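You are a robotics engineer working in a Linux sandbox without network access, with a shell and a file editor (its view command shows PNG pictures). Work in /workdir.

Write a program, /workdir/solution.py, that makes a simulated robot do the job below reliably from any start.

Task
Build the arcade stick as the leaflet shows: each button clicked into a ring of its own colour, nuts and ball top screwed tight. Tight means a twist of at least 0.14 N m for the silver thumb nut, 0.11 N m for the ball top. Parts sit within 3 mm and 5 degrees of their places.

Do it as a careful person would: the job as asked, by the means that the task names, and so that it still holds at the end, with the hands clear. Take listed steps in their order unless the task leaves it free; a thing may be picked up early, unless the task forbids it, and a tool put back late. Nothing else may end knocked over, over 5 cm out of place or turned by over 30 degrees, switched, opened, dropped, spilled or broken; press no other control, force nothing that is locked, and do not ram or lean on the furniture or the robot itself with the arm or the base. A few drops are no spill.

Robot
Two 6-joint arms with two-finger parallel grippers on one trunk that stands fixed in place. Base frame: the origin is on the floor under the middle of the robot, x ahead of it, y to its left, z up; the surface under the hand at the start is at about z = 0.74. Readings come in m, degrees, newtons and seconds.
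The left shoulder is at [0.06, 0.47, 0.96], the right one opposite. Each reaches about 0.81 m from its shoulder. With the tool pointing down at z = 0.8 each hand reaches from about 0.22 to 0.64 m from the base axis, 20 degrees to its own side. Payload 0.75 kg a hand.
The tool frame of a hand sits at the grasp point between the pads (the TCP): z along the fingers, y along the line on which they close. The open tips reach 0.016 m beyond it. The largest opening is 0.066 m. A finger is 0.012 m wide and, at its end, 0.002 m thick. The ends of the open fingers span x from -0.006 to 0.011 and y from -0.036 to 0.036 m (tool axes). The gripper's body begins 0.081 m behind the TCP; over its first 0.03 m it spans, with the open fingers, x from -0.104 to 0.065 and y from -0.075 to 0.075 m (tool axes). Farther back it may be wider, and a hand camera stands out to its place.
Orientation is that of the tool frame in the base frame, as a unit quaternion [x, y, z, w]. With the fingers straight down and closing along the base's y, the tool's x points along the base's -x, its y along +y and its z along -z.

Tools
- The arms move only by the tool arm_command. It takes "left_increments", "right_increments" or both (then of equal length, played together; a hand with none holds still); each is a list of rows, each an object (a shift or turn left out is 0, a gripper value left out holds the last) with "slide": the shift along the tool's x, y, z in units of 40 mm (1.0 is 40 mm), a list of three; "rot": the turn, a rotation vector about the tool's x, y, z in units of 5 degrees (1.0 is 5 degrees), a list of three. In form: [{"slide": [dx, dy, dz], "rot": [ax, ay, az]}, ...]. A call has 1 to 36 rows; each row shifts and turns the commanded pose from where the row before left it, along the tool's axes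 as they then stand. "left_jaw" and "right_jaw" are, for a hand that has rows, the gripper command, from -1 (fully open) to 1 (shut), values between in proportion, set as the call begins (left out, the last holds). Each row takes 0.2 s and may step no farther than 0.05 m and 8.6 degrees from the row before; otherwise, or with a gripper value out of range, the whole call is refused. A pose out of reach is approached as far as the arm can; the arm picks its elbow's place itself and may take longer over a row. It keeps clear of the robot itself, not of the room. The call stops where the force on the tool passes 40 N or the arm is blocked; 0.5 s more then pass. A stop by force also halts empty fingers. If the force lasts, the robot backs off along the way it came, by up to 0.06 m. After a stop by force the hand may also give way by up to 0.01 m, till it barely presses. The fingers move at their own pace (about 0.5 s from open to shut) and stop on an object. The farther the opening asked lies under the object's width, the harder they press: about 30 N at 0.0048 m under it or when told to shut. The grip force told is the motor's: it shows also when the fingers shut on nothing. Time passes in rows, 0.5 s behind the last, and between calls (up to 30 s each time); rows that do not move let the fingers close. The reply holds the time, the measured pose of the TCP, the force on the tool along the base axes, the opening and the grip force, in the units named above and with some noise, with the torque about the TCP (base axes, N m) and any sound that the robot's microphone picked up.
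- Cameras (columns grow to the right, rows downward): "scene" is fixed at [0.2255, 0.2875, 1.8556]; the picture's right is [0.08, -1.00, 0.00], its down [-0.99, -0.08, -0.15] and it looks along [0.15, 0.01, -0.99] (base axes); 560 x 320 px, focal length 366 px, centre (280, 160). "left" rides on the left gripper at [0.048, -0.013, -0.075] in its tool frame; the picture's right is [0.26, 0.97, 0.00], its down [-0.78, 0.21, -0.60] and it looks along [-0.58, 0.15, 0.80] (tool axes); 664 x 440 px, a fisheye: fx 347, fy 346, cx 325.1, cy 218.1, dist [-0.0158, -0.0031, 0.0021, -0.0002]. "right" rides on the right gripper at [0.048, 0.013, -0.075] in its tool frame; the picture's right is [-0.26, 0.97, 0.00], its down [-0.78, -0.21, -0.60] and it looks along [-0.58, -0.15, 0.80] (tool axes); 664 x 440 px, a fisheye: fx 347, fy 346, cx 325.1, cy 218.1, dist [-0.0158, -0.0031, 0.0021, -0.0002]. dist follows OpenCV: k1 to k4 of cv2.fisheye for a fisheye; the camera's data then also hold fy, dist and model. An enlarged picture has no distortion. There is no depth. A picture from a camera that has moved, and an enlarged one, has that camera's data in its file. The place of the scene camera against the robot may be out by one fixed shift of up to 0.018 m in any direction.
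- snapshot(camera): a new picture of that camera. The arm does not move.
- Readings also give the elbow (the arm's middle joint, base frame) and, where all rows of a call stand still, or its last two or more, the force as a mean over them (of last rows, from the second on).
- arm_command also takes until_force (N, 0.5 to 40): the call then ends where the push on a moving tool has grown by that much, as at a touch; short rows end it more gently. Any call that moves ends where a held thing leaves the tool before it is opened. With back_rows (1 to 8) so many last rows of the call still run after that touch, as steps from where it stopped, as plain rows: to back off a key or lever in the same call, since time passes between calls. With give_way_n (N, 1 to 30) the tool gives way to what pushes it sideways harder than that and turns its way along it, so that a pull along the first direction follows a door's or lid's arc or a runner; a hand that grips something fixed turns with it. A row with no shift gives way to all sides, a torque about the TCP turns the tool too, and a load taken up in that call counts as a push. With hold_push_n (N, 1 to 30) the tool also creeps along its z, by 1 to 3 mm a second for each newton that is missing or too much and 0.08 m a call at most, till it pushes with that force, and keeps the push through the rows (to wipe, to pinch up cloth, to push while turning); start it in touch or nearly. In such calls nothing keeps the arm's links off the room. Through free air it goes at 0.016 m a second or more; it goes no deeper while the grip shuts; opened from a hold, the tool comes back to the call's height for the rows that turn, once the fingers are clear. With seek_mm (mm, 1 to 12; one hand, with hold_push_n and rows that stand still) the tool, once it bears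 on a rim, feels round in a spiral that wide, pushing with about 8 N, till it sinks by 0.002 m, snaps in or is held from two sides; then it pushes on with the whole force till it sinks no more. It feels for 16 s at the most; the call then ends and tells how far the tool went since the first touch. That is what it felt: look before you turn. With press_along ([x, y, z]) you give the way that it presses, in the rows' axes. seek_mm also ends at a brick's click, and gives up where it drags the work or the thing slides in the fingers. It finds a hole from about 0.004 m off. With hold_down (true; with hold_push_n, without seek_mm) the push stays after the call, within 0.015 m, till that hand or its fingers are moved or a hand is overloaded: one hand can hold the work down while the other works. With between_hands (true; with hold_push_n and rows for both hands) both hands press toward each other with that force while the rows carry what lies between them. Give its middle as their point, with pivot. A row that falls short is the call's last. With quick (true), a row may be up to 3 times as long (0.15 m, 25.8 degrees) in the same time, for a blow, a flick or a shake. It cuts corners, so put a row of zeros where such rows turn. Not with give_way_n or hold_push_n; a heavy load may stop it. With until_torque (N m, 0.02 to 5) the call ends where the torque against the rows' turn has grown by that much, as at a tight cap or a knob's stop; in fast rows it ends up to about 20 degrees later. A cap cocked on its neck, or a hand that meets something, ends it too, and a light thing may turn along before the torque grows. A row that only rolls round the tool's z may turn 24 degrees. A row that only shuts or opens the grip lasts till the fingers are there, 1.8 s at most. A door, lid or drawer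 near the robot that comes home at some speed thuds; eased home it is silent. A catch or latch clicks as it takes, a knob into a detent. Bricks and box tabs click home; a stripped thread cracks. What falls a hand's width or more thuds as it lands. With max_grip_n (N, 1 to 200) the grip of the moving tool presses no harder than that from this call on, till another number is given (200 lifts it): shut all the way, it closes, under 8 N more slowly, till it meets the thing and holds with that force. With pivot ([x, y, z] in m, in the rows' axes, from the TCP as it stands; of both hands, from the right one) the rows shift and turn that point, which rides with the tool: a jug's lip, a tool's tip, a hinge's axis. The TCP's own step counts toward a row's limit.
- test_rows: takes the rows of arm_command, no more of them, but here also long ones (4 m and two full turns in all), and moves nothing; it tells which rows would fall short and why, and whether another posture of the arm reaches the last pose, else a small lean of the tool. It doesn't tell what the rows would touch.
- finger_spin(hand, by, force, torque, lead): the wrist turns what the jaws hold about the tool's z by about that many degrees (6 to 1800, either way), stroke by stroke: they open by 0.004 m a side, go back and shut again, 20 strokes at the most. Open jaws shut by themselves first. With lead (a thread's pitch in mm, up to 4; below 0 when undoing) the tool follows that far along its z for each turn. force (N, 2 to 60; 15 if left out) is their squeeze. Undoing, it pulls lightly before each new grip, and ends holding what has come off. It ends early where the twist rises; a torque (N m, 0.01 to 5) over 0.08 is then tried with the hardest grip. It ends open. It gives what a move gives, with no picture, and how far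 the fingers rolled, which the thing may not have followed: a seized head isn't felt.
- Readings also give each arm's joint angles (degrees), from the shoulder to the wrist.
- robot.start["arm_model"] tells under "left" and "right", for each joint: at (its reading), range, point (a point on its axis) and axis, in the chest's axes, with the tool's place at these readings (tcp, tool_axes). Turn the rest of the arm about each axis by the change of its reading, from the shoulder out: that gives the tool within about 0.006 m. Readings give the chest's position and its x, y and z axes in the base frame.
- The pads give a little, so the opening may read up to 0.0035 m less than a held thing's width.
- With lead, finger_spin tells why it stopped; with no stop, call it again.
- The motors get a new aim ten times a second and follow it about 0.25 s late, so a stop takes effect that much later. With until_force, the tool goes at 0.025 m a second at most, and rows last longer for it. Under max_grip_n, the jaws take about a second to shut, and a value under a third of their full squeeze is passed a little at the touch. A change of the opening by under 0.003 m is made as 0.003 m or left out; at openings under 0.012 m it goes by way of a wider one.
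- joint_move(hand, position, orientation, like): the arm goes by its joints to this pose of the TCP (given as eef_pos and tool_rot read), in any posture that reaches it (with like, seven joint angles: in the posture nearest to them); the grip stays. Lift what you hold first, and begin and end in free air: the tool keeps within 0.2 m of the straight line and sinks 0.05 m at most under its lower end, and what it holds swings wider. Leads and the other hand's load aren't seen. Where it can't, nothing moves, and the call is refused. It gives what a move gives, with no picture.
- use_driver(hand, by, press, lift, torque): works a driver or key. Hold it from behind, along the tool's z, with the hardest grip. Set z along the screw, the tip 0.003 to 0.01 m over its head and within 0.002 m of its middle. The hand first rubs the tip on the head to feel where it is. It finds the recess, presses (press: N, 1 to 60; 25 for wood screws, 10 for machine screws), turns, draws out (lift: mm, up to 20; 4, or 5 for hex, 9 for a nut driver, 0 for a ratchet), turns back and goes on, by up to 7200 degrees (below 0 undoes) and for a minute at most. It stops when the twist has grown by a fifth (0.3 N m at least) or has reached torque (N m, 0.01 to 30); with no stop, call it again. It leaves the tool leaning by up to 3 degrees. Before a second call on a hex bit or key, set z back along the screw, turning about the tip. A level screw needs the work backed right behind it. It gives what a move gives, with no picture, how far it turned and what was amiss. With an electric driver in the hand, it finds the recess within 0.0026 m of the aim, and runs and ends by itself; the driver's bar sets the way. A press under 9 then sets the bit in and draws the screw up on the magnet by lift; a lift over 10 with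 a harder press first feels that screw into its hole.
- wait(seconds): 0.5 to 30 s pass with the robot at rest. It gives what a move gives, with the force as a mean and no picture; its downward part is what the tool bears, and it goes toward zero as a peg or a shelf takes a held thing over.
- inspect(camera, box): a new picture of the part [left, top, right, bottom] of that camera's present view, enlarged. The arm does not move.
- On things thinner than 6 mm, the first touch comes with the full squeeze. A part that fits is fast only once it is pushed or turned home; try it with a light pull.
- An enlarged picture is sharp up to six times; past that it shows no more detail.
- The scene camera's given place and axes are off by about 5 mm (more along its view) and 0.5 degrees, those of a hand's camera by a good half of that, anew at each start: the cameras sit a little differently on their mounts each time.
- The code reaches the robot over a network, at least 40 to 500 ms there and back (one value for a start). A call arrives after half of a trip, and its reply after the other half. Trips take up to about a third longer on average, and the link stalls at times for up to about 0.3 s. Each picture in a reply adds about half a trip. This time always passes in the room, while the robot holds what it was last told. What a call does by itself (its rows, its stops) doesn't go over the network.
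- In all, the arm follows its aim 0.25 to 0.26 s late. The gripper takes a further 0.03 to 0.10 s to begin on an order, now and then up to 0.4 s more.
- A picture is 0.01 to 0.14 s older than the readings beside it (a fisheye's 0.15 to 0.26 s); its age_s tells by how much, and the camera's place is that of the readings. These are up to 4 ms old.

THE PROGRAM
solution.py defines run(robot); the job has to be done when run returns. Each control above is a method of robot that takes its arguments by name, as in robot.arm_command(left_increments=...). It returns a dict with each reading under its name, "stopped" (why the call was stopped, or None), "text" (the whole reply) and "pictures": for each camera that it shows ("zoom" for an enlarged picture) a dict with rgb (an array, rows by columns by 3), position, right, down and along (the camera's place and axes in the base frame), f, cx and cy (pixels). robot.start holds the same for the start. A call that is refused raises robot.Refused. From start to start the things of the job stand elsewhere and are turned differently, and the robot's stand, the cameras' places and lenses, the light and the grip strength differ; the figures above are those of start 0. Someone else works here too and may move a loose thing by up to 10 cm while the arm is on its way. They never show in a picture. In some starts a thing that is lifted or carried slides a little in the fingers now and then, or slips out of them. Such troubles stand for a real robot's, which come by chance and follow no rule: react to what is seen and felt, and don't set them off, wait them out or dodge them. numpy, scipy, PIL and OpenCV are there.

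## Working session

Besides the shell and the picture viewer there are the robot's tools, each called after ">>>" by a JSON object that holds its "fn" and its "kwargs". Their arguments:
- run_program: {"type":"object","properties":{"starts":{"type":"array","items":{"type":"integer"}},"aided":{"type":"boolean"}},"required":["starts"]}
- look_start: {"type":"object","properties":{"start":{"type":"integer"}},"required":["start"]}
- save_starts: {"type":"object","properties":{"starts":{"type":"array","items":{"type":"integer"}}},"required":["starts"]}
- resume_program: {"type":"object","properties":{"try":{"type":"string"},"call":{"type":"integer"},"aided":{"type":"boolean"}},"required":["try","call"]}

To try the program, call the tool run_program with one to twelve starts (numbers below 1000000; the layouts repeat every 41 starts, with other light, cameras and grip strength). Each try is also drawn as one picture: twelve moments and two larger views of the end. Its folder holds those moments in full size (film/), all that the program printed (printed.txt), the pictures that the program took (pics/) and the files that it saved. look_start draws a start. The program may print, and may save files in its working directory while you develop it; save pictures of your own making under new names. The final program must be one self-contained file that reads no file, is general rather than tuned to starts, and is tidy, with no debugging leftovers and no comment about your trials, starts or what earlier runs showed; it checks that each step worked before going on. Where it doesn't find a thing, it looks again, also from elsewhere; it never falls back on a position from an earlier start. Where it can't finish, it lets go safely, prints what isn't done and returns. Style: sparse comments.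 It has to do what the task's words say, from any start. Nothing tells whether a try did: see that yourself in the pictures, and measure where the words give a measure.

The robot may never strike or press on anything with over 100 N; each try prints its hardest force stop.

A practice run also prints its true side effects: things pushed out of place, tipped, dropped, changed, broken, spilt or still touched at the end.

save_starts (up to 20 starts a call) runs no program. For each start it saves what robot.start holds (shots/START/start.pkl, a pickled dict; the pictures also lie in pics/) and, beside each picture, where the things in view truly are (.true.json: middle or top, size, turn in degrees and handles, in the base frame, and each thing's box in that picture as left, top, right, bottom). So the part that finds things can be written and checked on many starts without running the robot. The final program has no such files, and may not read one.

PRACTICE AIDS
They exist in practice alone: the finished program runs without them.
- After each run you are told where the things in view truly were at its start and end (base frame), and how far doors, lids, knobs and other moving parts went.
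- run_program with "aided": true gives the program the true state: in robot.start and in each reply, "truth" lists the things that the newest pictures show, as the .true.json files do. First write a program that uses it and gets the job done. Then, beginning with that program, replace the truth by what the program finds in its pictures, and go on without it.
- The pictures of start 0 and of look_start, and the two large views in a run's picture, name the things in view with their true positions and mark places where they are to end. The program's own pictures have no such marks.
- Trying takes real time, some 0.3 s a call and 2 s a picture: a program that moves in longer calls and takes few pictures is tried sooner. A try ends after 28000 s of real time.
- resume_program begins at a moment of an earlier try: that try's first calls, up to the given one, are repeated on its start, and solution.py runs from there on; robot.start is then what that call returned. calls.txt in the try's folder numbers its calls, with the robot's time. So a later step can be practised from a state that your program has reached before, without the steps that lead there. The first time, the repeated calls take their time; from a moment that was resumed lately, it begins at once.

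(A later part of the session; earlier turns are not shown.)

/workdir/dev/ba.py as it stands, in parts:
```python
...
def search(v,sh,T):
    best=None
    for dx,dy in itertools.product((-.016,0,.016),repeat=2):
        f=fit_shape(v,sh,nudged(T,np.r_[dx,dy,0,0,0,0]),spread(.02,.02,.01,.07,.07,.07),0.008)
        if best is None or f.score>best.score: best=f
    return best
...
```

>>> {"fn": "run_program", "kwargs": {"starts": [1,2,5,6,7,8,12,13,14,15,18,19], "aided": true}}

```text
start 1: the program ran to its end; ended at 33 s after 19 calls; force stops 0; side effects: none; picture: runs/022_start1/film.png
truly, at the start (base frame, m): steel weight middle [0.589, 0.216, 0.756], turned -124.0 degrees; encoder board middle [0.612, 0.398, 0.755], turned -1.0 degrees; lever unit middle [0.551, 0.694, 0.794], turned 77.0 degrees; button panel middle [0.405, 0.628, 0.772], turned -90.0 degrees; dust washer middle [0.57, 0.128, 0.761], turned 90.0 degrees; shaft sleeve middle [0.563, 0.057, 0.762], turned 54.0 degrees; silver thumb nut middle [0.327, 0.172, 0.755], turned -27.0 degrees; silver thumb nut middle [0.518, 0.084, 0.755], turned -25.0 degrees; silver thumb nut middle [0.581, -0.092, 0.755], turned 155.0 degrees; silver thumb nut middle [0.525, -0.007, 0.755], turned -79.0 degrees; red arcade button middle [0.436, 0.081, 0.763], turned 102.0 degrees; red arcade button middle [0.338, -0.05, 0.763], turned -18.0 degrees; yellow arcade button middle [0.356, -0.143, 0.756], turned -11.0 degrees; yellow arcade button middle [0.465, 0.024, 0.763], turned 84.0 degrees; green arcade button middle [0.59, 0.014, 0.763], turned -5.0 degrees; green arcade button middle [0.276, 0.068, 0.756], turned -93.0 degrees
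truly, at the end (base frame, m): steel weight middle [0.589, 0.216, 0.756], turned -124.0 degrees; encoder board middle [0.612, 0.398, 0.755], turned -1.0 degrees; lever unit middle [0.551, 0.694, 0.794], turned 77.0 degrees; button panel middle [0.405, 0.628, 0.772], turned -90.0 degrees; dust washer middle [0.57, 0.128, 0.761], turned 90.0 degrees; shaft sleeve middle [0.563, 0.057, 0.762], turned 54.0 degrees; silver thumb nut middle [0.327, 0.172, 0.755], turned -27.0 degrees; silver thumb nut middle [0.518, 0.084, 0.755], turned -25.0 degrees; silver thumb nut middle [0.581, -0.092, 0.755], turned 155.0 degrees; silver thumb nut middle [0.525, -0.007, 0.755], turned -79.0 degrees; red arcade button middle [0.436, 0.081, 0.763], turned 102.0 degrees; red arcade button middle [0.338, -0.05, 0.763], turned -18.0 degrees; yellow arcade button middle [0.356, -0.143, 0.756], turned -11.0 degrees; yellow arcade button middle [0.465, 0.024, 0.763], turned 84.0 degrees; green arcade button middle [0.59, 0.014, 0.763], turned -5.0 degrees; green arcade button middle [0.276, 0.068, 0.756], turned -93.0 degrees
  File "solution.py", line 1500, in test
    for arm in b.arms[::-1]: b.calibrate(arm)
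                             ~~~~~~~~~~~^^^^^
  File "solution.py", line 1261, in calibrate
    T, _, q = max(options, key=worth)
              ~~~^^^^^^^^^^^^^^^^^^^^
ValueError: max() iterable argument is empty

real 47 s, sim 32 s

start 2: the program ran to its end; ended at 303 s after 209 calls; force stops 0; side effects: none; picture: runs/022_start2/film.png
truly, at the start (base frame, m): steel weight middle [0.61, 0.309, 0.756], turned 30.0 degrees; encoder board middle [0.629, 0.48, 0.755], turned -59.0 degrees; lever unit middle [0.569, 0.606, 0.794], turned -139.0 degrees; button panel middle [0.405, 0.578, 0.772], turned -90.0 degrees; dust washer middle [0.57, 0.078, 0.761], turned 90.0 degrees; shaft sleeve middle [0.389, -0.09, 0.762], turned 74.0 degrees; silver thumb nut middle [0.288, -0.02, 0.75], turned -140.0 degrees; silver thumb nut middle [0.514, 0.075, 0.755], turned -144.0 degrees; silver thumb nut middle [0.337, -0.151, 0.755], turned -14.0 degrees; silver thumb nut middle [0.557, -0.126, 0.755], turned -143.0 degrees; red arcade button middle [0.415, 0.023, 0.763], turned 90.0 degrees; red arcade button middle [0.345, -0.042, 0.763], turned 90.0 degrees; yellow arcade button middle [0.298, 0.155, 0.763], turned 138.0 degrees; yellow arcade button middle [0.501, -0.094, 0.763], turned -11.0 degrees; green arcade button middle [0.345, -0.107, 0.763], turned 90.0 degrees; green arcade button middle [0.46, -0.19, 0.756], turned 180.0 degrees
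truly, at the end (base frame, m): steel weight middle [0.61, 0.309, 0.756], turned 30.0 degrees; encoder board middle [0.629, 0.48, 0.755], turned -59.0 degrees; lever unit middle [0.569, 0.606, 0.794], turned -139.0 degrees; button panel middle [0.405, 0.578, 0.772], turned -90.0 degrees; dust washer middle [0.57, 0.078, 0.761], turned 90.0 degrees; shaft sleeve middle [0.389, -0.09, 0.762], turned 74.0 degrees; silver thumb nut middle [0.288, -0.02, 0.75], turned -140.0 degrees; silver thumb nut middle [0.514, 0.075, 0.755], turned -144.0 degrees; silver thumb nut middle [0.337, -0.151, 0.755], turned -14.0 degrees; silver thumb nut middle [0.557, -0.126, 0.755], turned -143.0 degrees; red arcade button middle [0.415, 0.023, 0.763], turned 90.0 degrees; red arcade button middle [0.345, -0.042, 0.763], turned 90.0 degrees; yellow arcade button middle [0.298, 0.155, 0.763], turned 138.0 degrees; yellow arcade button middle [0.501, -0.094, 0.763], turned -11.0 degrees; green arcade button middle [0.345, -0.107, 0.763], turned 90.0 degrees; green arcade button middle [0.46, -0.19, 0.756], turned 180.0 degrees
missing ['board', 'button']
real 492 s, sim 303 s

start 5: the program ran to its end; ended at 162 s after 106 calls; force stops 0; side effects: none; picture: runs/022_start5/film.png
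truly, at the start (base frame, m): steel weight middle [0.59, 0.359, 0.756], turned -176.0 degrees; encoder board middle [0.758, 0.527, 0.747], turned -70.0 degrees; lever unit middle [0.548, 0.532, 0.794], turned 65.0 degrees; button panel middle [0.405, 0.578, 0.772], turned -90.0 degrees; dust washer middle [0.57, 0.078, 0.761], turned 90.0 degrees; shaft sleeve middle [0.368, -0.091, 0.762], turned 37.0 degrees; silver thumb nut middle [0.32, 0.253, 0.755], turned 15.0 degrees; silver thumb nut middle [0.498, 0.018, 0.755], turned -80.0 degrees; silver thumb nut middle [0.448, -0.018, 0.755], turned 97.0 degrees; silver thumb nut middle [0.493, -0.038, 0.755], turned -104.0 degrees; red arcade button middle [0.415, 0.023, 0.763], turned 90.0 degrees; red arcade button middle [0.345, -0.042, 0.763], turned 90.0 degrees; yellow arcade button middle [0.298, 0.089, 0.763], turned -107.0 degrees; yellow arcade button middle [0.561, 0.011, 0.763], turned -82.0 degrees; green arcade button middle [0.319, -0.103, 0.763], turned -144.0 degrees; green arcade button middle [0.476, 0.104, 0.763], turned -147.0 degrees
truly, at the end (base frame, m): steel weight middle [0.59, 0.359, 0.756], turned -176.0 degrees; encoder board middle [0.758, 0.527, 0.747], turned -70.0 degrees; lever unit middle [0.548, 0.532, 0.794], turned 65.0 degrees; button panel middle [0.405, 0.578, 0.772], turned -90.0 degrees; dust washer middle [0.57, 0.078, 0.761], turned 90.0 degrees; shaft sleeve middle [0.368, -0.091, 0.762], turned 37.0 degrees; silver thumb nut middle [0.32, 0.253, 0.755], turned 15.0 degrees; silver thumb nut middle [0.498, 0.018, 0.755], turned -80.0 degrees; silver thumb nut middle [0.448, -0.018, 0.755], turned 97.0 degrees; silver thumb nut middle [0.493, -0.038, 0.755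], turned -104.0 degrees; red arcade button middle [0.415, 0.023, 0.763], turned 90.0 degrees; red arcade button middle [0.345, -0.042, 0.763], turned 90.0 degrees; yellow arcade button middle [0.298, 0.089, 0.763], turned -107.0 degrees; yellow arcade button middle [0.561, 0.011, 0.763], turned -82.0 degrees; green arcade button middle [0.319, -0.103, 0.763], turned -144.0 degrees; green arcade button middle [0.476, 0.104, 0.763], turned -147.0 degrees
missing []
real 348 s, sim 162 s

start 6: the program ran to its end; ended at 352 s after 209 calls; force stops 0; side effects: none; picture: runs/022_start6/film.png
truly, at the start (base frame, m): steel weight middle [0.6, 0.098, 0.756], turned -65.0 degrees; encoder board middle [0.632, 0.435, 0.754], turned 96.0 degrees; lever unit middle [0.542, 0.585, 0.794], turned 96.0 degrees; button panel middle [0.405, 0.478, 0.772], turned -90.0 degrees; dust washer middle [0.57, -0.022, 0.761], turned 90.0 degrees; shaft sleeve middle [0.598, -0.109, 0.762], turned 146.0 degrees; silver thumb nut middle [0.303, -0.016, 0.755], turned -94.0 degrees; silver thumb nut middle [0.544, -0.07, 0.755], turned 154.0 degrees; silver thumb nut middle [0.558, -0.154, 0.755], turned 50.0 degrees; silver thumb nut middle [0.519, -0.235, 0.755], turned -155.0 degrees; red arcade button middle [0.415, -0.077, 0.763], turned 90.0 degrees; red arcade button middle [0.319, -0.137, 0.763], turned 43.0 degrees; yellow arcade button middle [0.273, 0.071, 0.756], turned -87.0 degrees; yellow arcade button middle [0.494, -0.093, 0.763], turned -88.0 degrees; green arcade button middle [0.462, -0.227, 0.763], turned -86.0 degrees; green arcade button middle [0.316, 0.163, 0.763], turned -82.0 degrees
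truly, at the end (base frame, m): steel weight middle [0.6, 0.098, 0.756], turned -65.0 degrees; encoder board middle [0.632, 0.435, 0.754], turned 96.0 degrees; lever unit middle [0.542, 0.585, 0.794], turned 96.0 degrees; button panel middle [0.405, 0.478, 0.772], turned -90.0 degrees; dust washer middle [0.57, -0.022, 0.761], turned 90.0 degrees; shaft sleeve middle [0.598, -0.109, 0.762], turned 146.0 degrees; silver thumb nut middle [0.303, -0.016, 0.755], turned -94.0 degrees; silver thumb nut middle [0.544, -0.07, 0.755], turned 154.0 degrees; silver thumb nut middle [0.558, -0.154, 0.755], turned 50.0 degrees; silver thumb nut middle [0.519, -0.235, 0.755], turned -155.0 degrees; red arcade button middle [0.415, -0.077, 0.763], turned 90.0 degrees; red arcade button middle [0.319, -0.137, 0.763], turned 43.0 degrees; yellow arcade button middle [0.273, 0.071, 0.756], turned -87.0 degrees; yellow arcade button middle [0.494, -0.093, 0.763], turned -88.0 degrees; green arcade button middle [0.462, -0.227, 0.763], turned -86.0 degrees; green arcade button middle [0.316, 0.163, 0.763], turned -82.0 degrees
missing ['ball top']
real 525 s, sim 351 s

start 7: the program ran to its end; ended at 296 s after 209 calls; force stops 0; side effects: none; picture: runs/022_start7/film.png
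truly, at the start (base frame, m): steel weight middle [0.556, 0.243, 0.756], turned -109.0 degrees; encoder board middle [0.556, 0.408, 0.755], turned 32.0 degrees; lever unit middle [0.485, 0.566, 0.794], turned 64.0 degrees; button panel middle [0.355, 0.528, 0.772], turned -90.0 degrees; dust washer middle [0.52, 0.028, 0.761], turned 90.0 degrees; shaft sleeve middle [0.473, -0.162, 0.762], turned 146.0 degrees; silver thumb nut middle [0.261, 0.224, 0.755], turned 28.0 degrees; silver thumb nut middle [0.411, -0.024, 0.755], turned 118.0 degrees; silver thumb nut middle [0.533, -0.194, 0.755], turned -146.0 degrees; silver thumb nut middle [0.451, -0.114, 0.755], turned 20.0 degrees; red arcade button middle [0.365, -0.027, 0.763], turned 90.0 degrees; red arcade button middle [0.295, -0.092, 0.763], turned 90.0 degrees; yellow arcade button middle [0.298, -0.243, 0.756], turned 34.0 degrees; yellow arcade button middle [0.419, -0.191, 0.763], turned -154.0 degrees; green arcade button middle [0.258, -0.163, 0.763], turned -170.0 degrees; green arcade button middle [0.455, 0.036, 0.763], turned -55.0 degrees
truly, at the end (base frame, m): steel weight middle [0.556, 0.243, 0.756], turned -109.0 degrees; encoder board middle [0.556, 0.408, 0.755], turned 32.0 degrees; lever unit middle [0.485, 0.566, 0.794], turned 64.0 degrees; button panel middle [0.355, 0.528, 0.772], turned -90.0 degrees; dust washer middle [0.52, 0.028, 0.761], turned 90.0 degrees; shaft sleeve middle [0.473, -0.162, 0.762], turned 146.0 degrees; silver thumb nut middle [0.261, 0.224, 0.755], turned 28.0 degrees; silver thumb nut middle [0.411, -0.024, 0.755], turned 118.0 degrees; silver thumb nut middle [0.533, -0.194, 0.755], turned -146.0 degrees; silver thumb nut middle [0.451, -0.114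, 0.755], turned 20.0 degrees; red arcade button middle [0.365, -0.027, 0.763], turned 90.0 degrees; red arcade button middle [0.295, -0.092, 0.763], turned 90.0 degrees; yellow arcade button middle [0.298, -0.243, 0.756], turned 34.0 degrees; yellow arcade button middle [0.419, -0.191, 0.763], turned -154.0 degrees; green arcade button middle [0.258, -0.163, 0.763], turned -170.0 degrees; green arcade button middle [0.455, 0.036, 0.763], turned -55.0 degrees
missing ['board']
real 498 s, sim 296 s

start 8: the program ran to its end; ended at 347 s after 216 calls; force stops 0; side effects: none; picture: runs/022_start8/film.png
truly, at the start (base frame, m): steel weight middle [0.544, 0.086, 0.756], turned -141.0 degrees; encoder board middle [0.563, 0.386, 0.755], turned 17.0 degrees; lever unit middle [0.493, 0.458, 0.794], turned -93.0 degrees; button panel middle [0.355, 0.428, 0.772], turned -90.0 degrees; dust washer middle [0.52, -0.072, 0.761], turned 90.0 degrees; shaft sleeve middle [0.42, -0.144, 0.762], turned 164.0 degrees; silver thumb nut middle [0.408, -0.036, 0.755], turned 2.0 degrees; silver thumb nut middle [0.486, -0.12, 0.755], turned -45.0 degrees; silver thumb nut middle [0.541, -0.217, 0.755], turned -169.0 degrees; silver thumb nut middle [0.549, -0.141, 0.755], turned -27.0 degrees; red arcade button middle [0.349, -0.13, 0.763], turned -8.0 degrees; red arcade button middle [0.353, -0.182, 0.763], turned -13.0 degrees; yellow arcade button middle [0.272, 0.064, 0.763], turned 80.0 degrees; yellow arcade button middle [0.423, -0.229, 0.763], turned -157.0 degrees; green arcade button middle [0.284, -0.254, 0.763], turned -156.0 degrees; green arcade button middle [0.528, -0.34, 0.756], turned 39.0 degrees
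truly, at the end (base frame, m): steel weight middle [0.544, 0.086, 0.756], turned -141.0 degrees; encoder board middle [0.563, 0.386, 0.755], turned 17.0 degrees; lever unit middle [0.493, 0.458, 0.794], turned -93.0 degrees; button panel middle [0.355, 0.428, 0.772], turned -90.0 degrees; dust washer middle [0.52, -0.072, 0.761], turned 90.0 degrees; shaft sleeve middle [0.42, -0.144, 0.762], turned 164.0 degrees; silver thumb nut middle [0.408, -0.036, 0.755], turned 2.0 degrees; silver thumb nut middle [0.486, -0.12, 0.755], turned -45.0 degrees; silver thumb nut middle [0.541, -0.217, 0.755], turned -169.0 degrees; silver thumb nut middle [0.549, -0.141, 0.755], turned -27.0 degrees; red arcade button middle [0.349, -0.13, 0.763], turned -8.0 degrees; red arcade button middle [0.353, -0.182, 0.763], turned -13.0 degrees; yellow arcade button middle [0.272, 0.064, 0.763], turned 80.0 degrees; yellow arcade button middle [0.423, -0.229, 0.763], turned -157.0 degrees; green arcade button middle [0.284, -0.254, 0.763], turned -156.0 degrees; green arcade button middle [0.528, -0.34, 0.756], turned 39.0 degrees
missing ['ball top']
real 527 s, sim 346 s

start 12: the program ran to its end; ended at 387 s after 207 calls; force stops 0; side effects: none; picture: runs/022_start12/film.png
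truly, at the start (base frame, m): steel weight middle [0.595, 0.112, 0.756], turned -52.0 degrees; encoder board middle [0.587, 0.239, 0.755], turned 29.0 degrees; lever unit middle [0.578, 0.487, 0.794], turned 33.0 degrees; button panel middle [0.405, 0.378, 0.772], turned -90.0 degrees; dust washer middle [0.57, -0.122, 0.761], turned 90.0 degrees; shaft sleeve middle [0.596, -0.19, 0.762], turned 99.0 degrees; silver thumb nut middle [0.286, -0.203, 0.749], turned -8.0 degrees; silver thumb nut middle [0.434, -0.357, 0.755], turned -128.0 degrees; silver thumb nut middle [0.51, -0.221, 0.755], turned 52.0 degrees; silver thumb nut middle [0.512, -0.344, 0.755], turned 157.0 degrees; red arcade button middle [0.345, -0.242, 0.763], turned 90.0 degrees; yellow arcade button middle [0.335, -0.095, 0.763], turned -20.0 degrees; yellow arcade button middle [0.415, -0.307, 0.763], turned 90.0 degrees; green arcade button middle [0.364, -0.323, 0.763], turned 70.0 degrees; green arcade button middle [0.296, -0.335, 0.763], turned 93.0 degrees; blue arcade button middle [0.415, -0.242, 0.763], turned 90.0 degrees
truly, at the end (base frame, m): steel weight middle [0.595, 0.112, 0.756], turned -52.0 degrees; encoder board middle [0.587, 0.239, 0.755], turned 29.0 degrees; lever unit middle [0.578, 0.487, 0.794], turned 33.0 degrees; button panel middle [0.405, 0.378, 0.772], turned -90.0 degrees; dust washer middle [0.57, -0.122, 0.761], turned 90.0 degrees; shaft sleeve middle [0.596, -0.19, 0.762], turned 99.0 degrees; silver thumb nut middle [0.286, -0.203, 0.749], turned -8.0 degrees; silver thumb nut middle [0.434, -0.357, 0.755], turned -128.0 degrees; silver thumb nut middle [0.512, -0.344, 0.755], turned 157.0 degrees; red arcade button middle [0.487, -0.125, 0.763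], turned -41.0 degrees; red arcade button middle [0.345, -0.242, 0.763], turned 90.0 degrees; yellow arcade button middle [0.335, -0.095, 0.763], turned -20.0 degrees; yellow arcade button middle [0.415, -0.307, 0.763], turned 90.0 degrees; green arcade button middle [0.364, -0.323, 0.763], turned 70.0 degrees; green arcade button middle [0.296, -0.335, 0.763], turned 93.0 degrees; blue arcade button middle [0.415, -0.242, 0.763], turned 90.0 degrees
missing ['board', 'ball top']
real 548 s, sim 386 s

start 13: the program ran to its end; ended at 297 s after 206 calls; force stops 0; side effects: none; picture: runs/022_start13/film.png
truly, at the start (base frame, m): steel weight middle [0.576, 0.131, 0.756], turned 98.0 degrees; encoder board middle [0.644, 0.289, 0.752], turned -92.0 degrees; lever unit middle [0.554, 0.418, 0.794], turned -40.0 degrees; button panel middle [0.405, 0.378, 0.772], turned -90.0 degrees; dust washer middle [0.57, -0.122, 0.761], turned 90.0 degrees; shaft sleeve middle [0.541, -0.341, 0.762], turned 158.0 degrees; silver thumb nut middle [0.281, -0.097, 0.75], turned 101.0 degrees; silver thumb nut middle [0.575, -0.167, 0.755], turned -177.0 degrees; silver thumb nut middle [0.461, -0.21, 0.755], turned -42.0 degrees; silver thumb nut middle [0.527, -0.197, 0.755], turned -20.0 degrees; red arcade button middle [0.489, -0.144, 0.763], turned -49.0 degrees; red arcade button middle [0.316, -0.315, 0.763], turned 91.0 degrees; yellow arcade button middle [0.316, 0.073, 0.763], turned -42.0 degrees; yellow arcade button middle [0.485, -0.32, 0.763], turned 45.0 degrees; green arcade button middle [0.397, -0.331, 0.763], turned 17.0 degrees; green arcade button middle [0.431, -0.1, 0.763], turned -16.0 degrees
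truly, at the end (base frame, m): steel weight middle [0.576, 0.131, 0.756], turned 98.0 degrees; encoder board middle [0.644, 0.289, 0.752], turned -92.0 degrees; lever unit middle [0.554, 0.418, 0.794], turned -40.0 degrees; button panel middle [0.405, 0.378, 0.772], turned -90.0 degrees; dust washer middle [0.57, -0.122, 0.761], turned 90.0 degrees; shaft sleeve middle [0.541, -0.341, 0.762], turned 158.0 degrees; silver thumb nut middle [0.281, -0.097, 0.75], turned 101.0 degrees; silver thumb nut middle [0.575, -0.167, 0.755], turned -177.0 degrees; silver thumb nut middle [0.461, -0.21, 0.755], turned -42.0 degrees; silver thumb nut middle [0.527, -0.197, 0.755], turned -20.0 degrees; red arcade button middle [0.489, -0.144, 0.763], turned -49.0 degrees; red arcade button middle [0.316, -0.315, 0.763], turned 91.0 degrees; yellow arcade button middle [0.316, 0.073, 0.763], turned -42.0 degrees; yellow arcade button middle [0.485, -0.32, 0.763], turned 45.0 degrees; green arcade button middle [0.397, -0.331, 0.763], turned 17.0 degrees; green arcade button middle [0.431, -0.1, 0.763], turned -16.0 degrees
missing ['board']
real 451 s, sim 297 s

start 14: the program ran to its end; ended at 342 s after 207 calls; force stops 0; side effects: none; picture: runs/022_start14/film.png
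truly, at the start (base frame, m): steel weight middle [0.591, 0.187, 0.756], turned -118.0 degrees; encoder board middle [0.654, 0.359, 0.752], turned 13.0 degrees; lever unit middle [0.548, 0.382, 0.794], turned -162.0 degrees; button panel middle [0.405, 0.378, 0.772], turned -90.0 degrees; dust washer middle [0.57, -0.122, 0.761], turned 90.0 degrees; shaft sleeve middle [0.594, -0.191, 0.762], turned -107.0 degrees; silver thumb nut middle [0.283, -0.332, 0.75], turned 97.0 degrees; silver thumb nut middle [0.512, -0.142, 0.755], turned -146.0 degrees; silver thumb nut middle [0.55, -0.205, 0.755], turned -29.0 degrees; silver thumb nut middle [0.479, -0.229, 0.755], turned -52.0 degrees; red arcade button middle [0.415, -0.177, 0.763], turned 90.0 degrees; red arcade button middle [0.319, -0.254, 0.763], turned 117.0 degrees; yellow arcade button middle [0.445, -0.105, 0.763], turned -177.0 degrees; yellow arcade button middle [0.435, -0.327, 0.763], turned 132.0 degrees; green arcade button middle [0.345, -0.307, 0.763], turned 90.0 degrees; green arcade button middle [0.311, 0.055, 0.763], turned 81.0 degrees
truly, at the end (base frame, m): steel weight middle [0.591, 0.187, 0.756], turned -118.0 degrees; encoder board middle [0.654, 0.359, 0.752], turned 13.0 degrees; lever unit middle [0.548, 0.382, 0.794], turned -162.0 degrees; button panel middle [0.405, 0.378, 0.772], turned -90.0 degrees; dust washer middle [0.57, -0.122, 0.761], turned 90.0 degrees; shaft sleeve middle [0.594, -0.191, 0.762], turned -107.0 degrees; silver thumb nut middle [0.283, -0.332, 0.75], turned 97.0 degrees; silver thumb nut middle [0.512, -0.142, 0.755], turned -146.0 degrees; silver thumb nut middle [0.55, -0.205, 0.755], turned -29.0 degrees; silver thumb nut middle [0.479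, -0.229, 0.755], turned -52.0 degrees; red arcade button middle [0.415, -0.177, 0.763], turned 90.0 degrees; red arcade button middle [0.319, -0.254, 0.763], turned 117.0 degrees; yellow arcade button middle [0.445, -0.105, 0.763], turned -177.0 degrees; yellow arcade button middle [0.435, -0.327, 0.763], turned 132.0 degrees; green arcade button middle [0.345, -0.307, 0.763], turned 90.0 degrees; green arcade button middle [0.311, 0.055, 0.763], turned 81.0 degrees
missing ['board']
real 489 s, sim 341 s

start 15: the program ran to its end; ended at 305 s after 197 calls; force stops 0; side effects: none; picture: runs/022_start15/film.png
truly, at the start (base frame, m): steel weight middle [0.6, 0.238, 0.756], turned 179.0 degrees; encoder board middle [0.537, 0.477, 0.755], turned -29.0 degrees; lever unit middle [0.557, 0.71, 0.794], turned -161.0 degrees; button panel middle [0.405, 0.578, 0.772], turned -90.0 degrees; dust washer middle [0.57, 0.078, 0.761], turned 90.0 degrees; shaft sleeve middle [0.531, -0.049, 0.762], turned -74.0 degrees; silver thumb nut middle [0.443, 0.096, 0.755], turned -15.0 degrees; silver thumb nut middle [0.485, 0.023, 0.755], turned 90.0 degrees; silver thumb nut middle [0.492, -0.145, 0.755], turned 35.0 degrees; silver thumb nut middle [0.489, -0.078, 0.755], turned -158.0 degrees; red arcade button middle [0.415, 0.023, 0.763], turned 90.0 degrees; red arcade button middle [0.397, -0.097, 0.763], turned -97.0 degrees; yellow arcade button middle [0.32, 0.412, 0.763], turned 19.0 degrees; yellow arcade button middle [0.418, -0.152, 0.763], turned -170.0 degrees; green arcade button middle [0.328, -0.102, 0.763], turned 81.0 degrees; green arcade button middle [0.595, -0.183, 0.756], turned -146.0 degrees
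truly, at the end (base frame, m): steel weight middle [0.6, 0.238, 0.756], turned 179.0 degrees; encoder board middle [0.537, 0.477, 0.755], turned -29.0 degrees; lever unit middle [0.557, 0.71, 0.794], turned -161.0 degrees; button panel middle [0.405, 0.578, 0.772], turned -90.0 degrees; dust washer middle [0.57, 0.078, 0.761], turned 90.0 degrees; shaft sleeve middle [0.531, -0.049, 0.762], turned -74.0 degrees; silver thumb nut middle [0.443, 0.096, 0.755], turned -15.0 degrees; silver thumb nut middle [0.485, 0.023, 0.755], turned 90.0 degrees; silver thumb nut middle [0.492, -0.145, 0.755], turned 35.0 degrees; silver thumb nut middle [0.489, -0.078, 0.755], turned -158.0 degrees; red arcade button middle [0.415, 0.023, 0.763], turned 90.0 degrees; red arcade button middle [0.397, -0.097, 0.763], turned -97.0 degrees; yellow arcade button middle [0.32, 0.412, 0.763], turned 19.0 degrees; yellow arcade button middle [0.418, -0.152, 0.763], turned -170.0 degrees; green arcade button middle [0.328, -0.102, 0.763], turned 81.0 degrees; green arcade button middle [0.595, -0.183, 0.756], turned -146.0 degrees
missing ['ball top']
real 468 s, sim 305 s

start 18: the program ran to its end; ended at 328 s after 198 calls; force stops 0; side effects: none; picture: runs/022_start18/film.png
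truly, at the start (base frame, m): steel weight middle [0.609, 0.252, 0.756], turned 96.0 degrees; encoder board middle [0.67, 0.472, 0.755], turned 111.0 degrees; lever unit middle [0.581, 0.563, 0.794], turned -169.0 degrees; button panel middle [0.455, 0.578, 0.772], turned -90.0 degrees; dust washer middle [0.62, 0.078, 0.761], turned 90.0 degrees; shaft sleeve middle [0.502, -0.103, 0.762], turned -175.0 degrees; silver thumb nut middle [0.579, -0.173, 0.75], turned -6.0 degrees; silver thumb nut middle [0.556, 0.071, 0.755], turned -146.0 degrees; silver thumb nut middle [0.458, -0.15, 0.755], turned 163.0 degrees; silver thumb nut middle [0.403, -0.125, 0.755], turned 96.0 degrees; red arcade button middle [0.465, 0.023, 0.763], turned 90.0 degrees; red arcade button middle [0.566, -0.045, 0.763], turned 100.0 degrees; yellow arcade button middle [0.395, 0.088, 0.763], turned 90.0 degrees; yellow arcade button middle [0.353, -0.028, 0.763], turned 112.0 degrees; green arcade button middle [0.352, -0.108, 0.763], turned 20.0 degrees; green arcade button middle [0.373, 0.141, 0.763], turned -90.0 degrees
truly, at the end (base frame, m): steel weight middle [0.609, 0.252, 0.756], turned 96.0 degrees; encoder board middle [0.67, 0.472, 0.755], turned 111.0 degrees; lever unit middle [0.581, 0.563, 0.794], turned -169.0 degrees; button panel middle [0.455, 0.578, 0.772], turned -90.0 degrees; dust washer middle [0.62, 0.078, 0.761], turned 90.0 degrees; shaft sleeve middle [0.502, -0.103, 0.762], turned -175.0 degrees; silver thumb nut middle [0.579, -0.173, 0.75], turned -6.0 degrees; silver thumb nut middle [0.556, 0.071, 0.755], turned -146.0 degrees; silver thumb nut middle [0.458, -0.15, 0.755], turned 163.0 degrees; silver thumb nut middle [0.403, -0.125, 0.755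], turned 96.0 degrees; red arcade button middle [0.465, 0.023, 0.763], turned 90.0 degrees; red arcade button middle [0.566, -0.045, 0.763], turned 100.0 degrees; yellow arcade button middle [0.395, 0.088, 0.763], turned 90.0 degrees; yellow arcade button middle [0.353, -0.028, 0.763], turned 112.0 degrees; green arcade button middle [0.352, -0.108, 0.763], turned 20.0 degrees; green arcade button middle [0.373, 0.141, 0.763], turned -90.0 degrees
missing []
real 513 s, sim 328 s

start 19: the program ran to its end; ended at 289 s after 202 calls; force stops 0; side effects: none; picture: runs/022_start19/film.png
truly, at the start (base frame, m): steel weight middle [0.603, 0.193, 0.756], turned -92.0 degrees; encoder board middle [0.533, 0.416, 0.755], turned -25.0 degrees; lever unit middle [0.536, 0.539, 0.794], turned 93.0 degrees; button panel middle [0.405, 0.528, 0.772], turned -90.0 degrees; dust washer middle [0.57, 0.028, 0.761], turned 90.0 degrees; shaft sleeve middle [0.437, -0.186, 0.762], turned -38.0 degrees; silver thumb nut middle [0.634, -0.203, 0.751], turned -163.0 degrees; silver thumb nut middle [0.559, -0.027, 0.755], turned -26.0 degrees; silver thumb nut middle [0.508, -0.074, 0.755], turned 19.0 degrees; silver thumb nut middle [0.459, -0.098, 0.755], turned 116.0 degrees; red arcade button middle [0.493, -0.203, 0.763], turned 10.0 degrees; red arcade button middle [0.323, -0.089, 0.763], turned -35.0 degrees; yellow arcade button middle [0.271, 0.079, 0.756], turned -52.0 degrees; yellow arcade button middle [0.395, -0.142, 0.763], turned 174.0 degrees; green arcade button middle [0.345, -0.157, 0.763], turned 90.0 degrees; green arcade button middle [0.439, 0.034, 0.763], turned -177.0 degrees
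truly, at the end (base frame, m): steel weight middle [0.603, 0.193, 0.756], turned -92.0 degrees; encoder board middle [0.533, 0.416, 0.755], turned -25.0 degrees; lever unit middle [0.536, 0.539, 0.794], turned 93.0 degrees; button panel middle [0.405, 0.528, 0.772], turned -90.0 degrees; dust washer middle [0.57, 0.028, 0.761], turned 90.0 degrees; shaft sleeve middle [0.437, -0.186, 0.762], turned -38.0 degrees; silver thumb nut middle [0.559, -0.027, 0.755], turned -26.0 degrees; silver thumb nut middle [0.508, -0.074, 0.755], turned 19.0 degrees; silver thumb nut middle [0.459, -0.098, 0.755], turned 116.0 degrees; red arcade button middle [0.493, -0.203, 0.763], turned 10.0 degrees; red arcade button middle [0.323, -0.089, 0.763], turned -35.0 degrees; yellow arcade button middle [0.271, 0.079, 0.756], turned -52.0 degrees; yellow arcade button middle [0.395, -0.142, 0.763], turned 174.0 degrees; green arcade button middle [0.345, -0.157, 0.763], turned 90.0 degrees; green arcade button middle [0.439, 0.034, 0.763], turned -177.0 degrees; blue arcade button middle [0.561, -0.119, 0.763], turned -180.0 degrees
missing ['button']
real 480 s, sim 289 s
```

```bash
cd /workdir
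grep -h "PART" runs/022_*/log.txt | grep -v "no truth" | awk '{print}' | python3 -c "
import sys,re,numpy as np
D={}
for l in sys.stdin:
    m=re.search(r'PART (.*?) (\w+) tilt (\d+) z (\S+) \[(.*)\] (\w+) (\d+)',l); d=np.array(m[5].split(),float)
    D.setdefault(m[1],[]).append(d)
    if abs(int(m[3])-int(m[7]))>5 or np.abs(d).max()>5.5 or (m[1]=='button' and m[2]!=m[6]): print(l[11:].strip())
for k,v in D.items(): print(k,len(v),np.mean(v,0).round(1),np.std(v,0).round(1))
"; for n in 2 6 7 12 19; do echo == $n; grep "patch.*None$" runs/022_start$n/log.txt | cut -c1-100 | head -7; done; grep -h "ident board" runs/022_*/log.txt | cut -c1-90 | head -12;  grep -h "ident ball" -B1 runs/022_start{6,8}/log.txt | cut -c1-90 | head -18
```

```text
PART nut None tilt 16 z -1.6 [ 2.  -1.6  6.2] None 16
PART nut None tilt 0 z 6.3 [-2.3 -1.2  6.3] None 0
PART nut None tilt 1 z 5.5 [0.2 2.1 5.6] None 0
PART sleeve orange tilt 0 z 5.4 [0.9 0.1 5.9] None 0
PART washer None tilt 6 z 7.7 [-2.8 -2.8 -1.9] None 0
PART button yellow tilt 0 z -1.3 [-7.3 -1.7 -1.5] yellow 0
PART nut None tilt 0 z 4.5 [-5.9  1.2  4.6] None 0
PART nut None tilt 0 z 4.3 [-6.3 -0.7  4.4] None 0
PART sleeve orange tilt 0 z 2.5 [-5.9 -2.7  3.1] None 0
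PART lever unit None tilt 0 z -3.7 [ 5.7  1.  -3.1] None 0
PART button red tilt 10 z -2.4 [-6.7  1.8 -1. ] red 0
PART button green tilt 0 z -1.7 [-6.8 -0.  -2. ] green 0
PART button green tilt 0 z -7.6 [-2.2  1.7 -7.8] green 0
PART nut None tilt 9 z 6.7 [-1.3  0.3  7.8] None 0
PART nut None tilt 1 z 6.3 [1.8 5.7 6.4] None 0
PART nut None tilt 1 z 5.7 [3.5 3.5 5.9] None 0
PART nut None tilt 0 z 6.4 [1.6 3.7 6.5] None 0
PART nut None tilt 6 z 5.6 [0.1 0.4 6.3] None 0
PART nut None tilt 10 z 6.1 [3.1 0.6 7.4] None 0
PART nut None tilt 0 z 8.6 [ 3.6 -1.4  8.7] None 0
PART weight None tilt 0 z -4.6 [-27.2   2.8  -4.5] None 0
PART nut None tilt 10 z 6.4 [1.2 0.2 7.6] None 0
PART nut None tilt 8 z 3.2 [-1.1 -0.7  4.3] None 0
PART nut None tilt 0 z 6.0 [-0.5  4.7  6.1] None 0
panel 11 [-0.7  0.1  1.3] [2.2 0.5 0.2]
button 62 [ 0.1 -0.3 -1.4] [2.3 1.2 1.4]
washer 11 [ 1.  -0.4 -1.5] [1.6 1.5 1.2]
nut 39 [-0.4  1.   5. ] [2.2 2.1 1.5]
sleeve 10 [-0.5 -0.   4.3] [2.3 1.3 1.2]
weight 11 [-1.9  0.3 -2. ] [8.1 1.5 1.7]
lever unit 11 [ 0.4  1.7 -2. ] [2.1 1.7 0.7]
board 6 [-1.3  1.7  0.7] [1.3 0.9 0.6]
ball top 1 [ 5.1  0.7 -1.3] [0. 0. 0.]
== 2
  49   70s patch [0.25  0.14  0.746] girth 7.5 None hidden 0.20 -> None
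  64   84s patch [ 0.459 -0.189  0.738] girth 15.3 green hidden 0.00 -> None
  69   96s patch [ 0.46  -0.189  0.738] girth 15.7 green hidden 0.00 -> None
  82  116s patch [0.614 0.495 0.746] girth 12.1 green hidden 0.00 -> None
  85  124s patch [0.626 0.496 0.738] girth 9.5 None hidden 0.00 -> None
  88  128s patch [0.628 0.497 0.738] girth 7.5 None hidden 0.03 -> None
  99  142s patch [0.753 0.478 0.746] girth 51.0 None hidden 0.51 -> None
== 6
  47   84s patch [0.263 0.068 0.739] girth 18.8 yellow hidden 0.25 -> None
  48   84s patch [ 0.298 -0.021  0.739] girth 10.6 None hidden 0.00 -> None
  49   84s patch [0.245 0.108 0.747] girth 8.1 None hidden 0.17 -> None
  53   91s patch [0.264 0.069 0.739] girth 17.1 yellow hidden 0.21 -> None
  54   91s patch [0.63  0.429 0.747] girth 12.8 None hidden 0.16 -> None
  56   91s patch [0.625 0.397 0.739] girth 10.5 green hidden 0.00 -> None
  60  103s patch [ 0.298 -0.019  0.739] girth 11.7 None hidden 0.00 -> None
== 7
  50   74s patch [0.526 0.393 0.746] girth 12.1 green hidden 0.00 -> None
  51   74s patch [0.572 0.423 0.738] girth 11.7 green hidden 0.00 -> None
  78  114s patch [ 0.296 -0.242  0.738] girth 18.0 yellow hidden 0.00 -> None
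  82  122s patch [0.574 0.421 0.738] girth 11.7 green hidden 0.00 -> None
  83  122s patch [0.526 0.391 0.746] girth 10.9 green hidden 0.00 -> None
 119  168s patch [0.556 0.408 0.742] girth 10.1 None hidden 0.15 -> None
 124  175s patch [0.574 0.424 0.738] girth 12.7 green hidden 0.00 -> None
== 12
  70  122s patch [ 0.28  -0.203  0.739] girth 10.1 None hidden 0.00 -> None
  83  158s patch [0.56  0.222 0.747] girth 12.8 green hidden 0.00 -> None
  86  164s patch [0.561 0.224 0.747] girth 10.5 green hidden 0.22 -> None
  97  185s patch [0.75  0.312 0.747] girth 55.5 None hidden 0.65 -> None
 110  211s patch [0.729 0.308 0.747] girth 63.8 None hidden 0.65 -> None
 111  211s patch [0.606 0.252 0.747] girth 10.6 green hidden 0.00 -> None
 171  315s patch [0.751 0.321 0.747] girth 59.9 None hidden 0.65 -> None
== 19
  41   62s patch [0.527 0.422 0.746] girth 8.5 None hidden 0.00 -> None
  45   68s patch [0.572 0.028 0.746] girth 18.0 None dark hidden 0.06 -> None
  49   78s patch [0.57  0.03  0.746] girth 16.8 None dark hidden 0.22 -> None
  51   78s patch [0.528 0.422 0.746] girth 10.6 None hidden 0.00 -> None
  65   99s patch [0.264 0.08  0.738] girth 16.8 yellow hidden 0.20 -> None
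  68  102s patch [0.263 0.081 0.738] girth 18.2 yellow hidden 0.24 -> None
 151  217s patch [0.263 0.08  0.738] girth 18.1 yellow hidden 0.23 -> None
  83  158s   ident board tilt 0 0.27/612 [ 7.3  8.4 -1.3  0.   0.   0. ] pic83
 133  250s   ident board tilt 0 0.45/645 [15.5  9.2  0.6  0.   0.   0. ] pic133
 176  321s   ident board tilt 0 0.34/564 [10.2  7.8 -1.   0.   0.   0. ] pic176
 186  342s   ident board tilt 0 0.04/778 [-6.7 10.9 -2.6  0.   0.   0. ] pic186
  62   92s   ident board tilt 0 0.06/697 [ 3.5  3.4 -2.5  0.   0.   0. ] pic62
  47   79s   ident board tilt 0 0.25/686 [11.6  9.3 -1.   0.   0.   0. ] pic47
  78  134s   ident board tilt 0 0.08/637 [-9.5 10.4 -0.2  0.   0.   0. ] pic78
  42   66s   ident board tilt 0 0.66/701 [ 7.6 -5.4  1.2  0.   0.   0. ] pic42
  58   91s   ident board tilt 0 0.05/734 [ -7.2 -14.5  -1.3   0.    0.    0. ] pic58
  89  140s   ident board tilt 18 0.17/773 [-6.6  0.5 -0.1  0.   0.   0. ] pic89
 106  166s   ident board tilt 0 0.04/782 [ 6.4 16.   1.3  0.   0.   0. ] pic106
 131  204s   ident board tilt 0 0.12/697 [-5.1  1.7  0.   0.   0.   0. ] pic131
  65  116s   ident button tilt 23 0.48/235 [-3.3  4.3  8.4  0.   0.   0. ] pic65
  65  116s   ident ball top tilt 0 0.58/137 [-4.8  5.9  2.6  0.   0.   0. ] pic65
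--
  66  116s   ident button tilt 0 0.62/227 [ 2.4  0.7 -0.2  0.   0.   0. ] pic66
  66  116s   ident ball top tilt 0 0.21/137 [ 6.4 -0.7  0.8  0.   0.   0. ] pic66
--
  77  134s   ident button tilt 177 0.30/256 [-0.2 -3.7 27.1  0.   0.   0. ] pic77
  77  134s   ident ball top tilt 0 0.23/137 [ 1.3 -1.6 -3.5  0.   0.   0. ] pic77
--
 114  195s   ident button tilt 0 0.62/283 [-0.5 -6.9 -1.1  0.   0.   0. ] pic114
 114  195s   ident ball top tilt 0 0.18/137 [ -1.6 -17.3  11.8   0.    0.    0. ] pic114
--
  57   94s   ident button tilt 0 0.73/263 [ 4.4  0.8 -2.2  0.   0.   0. ] pic57
  57   94s   ident ball top tilt 0 0.32/137 [8.7 1.7 6.3 0.  0.  0. ] pic57
--
  58   94s   ident button tilt 14 0.54/235 [3.9 0.8 5.7 0.  0.  0. ] pic58
  58   94s   ident ball top tilt 0 0.70/137 [ 0.5  2.2 -0.3  0.   0.   0. ] pic58
--
```

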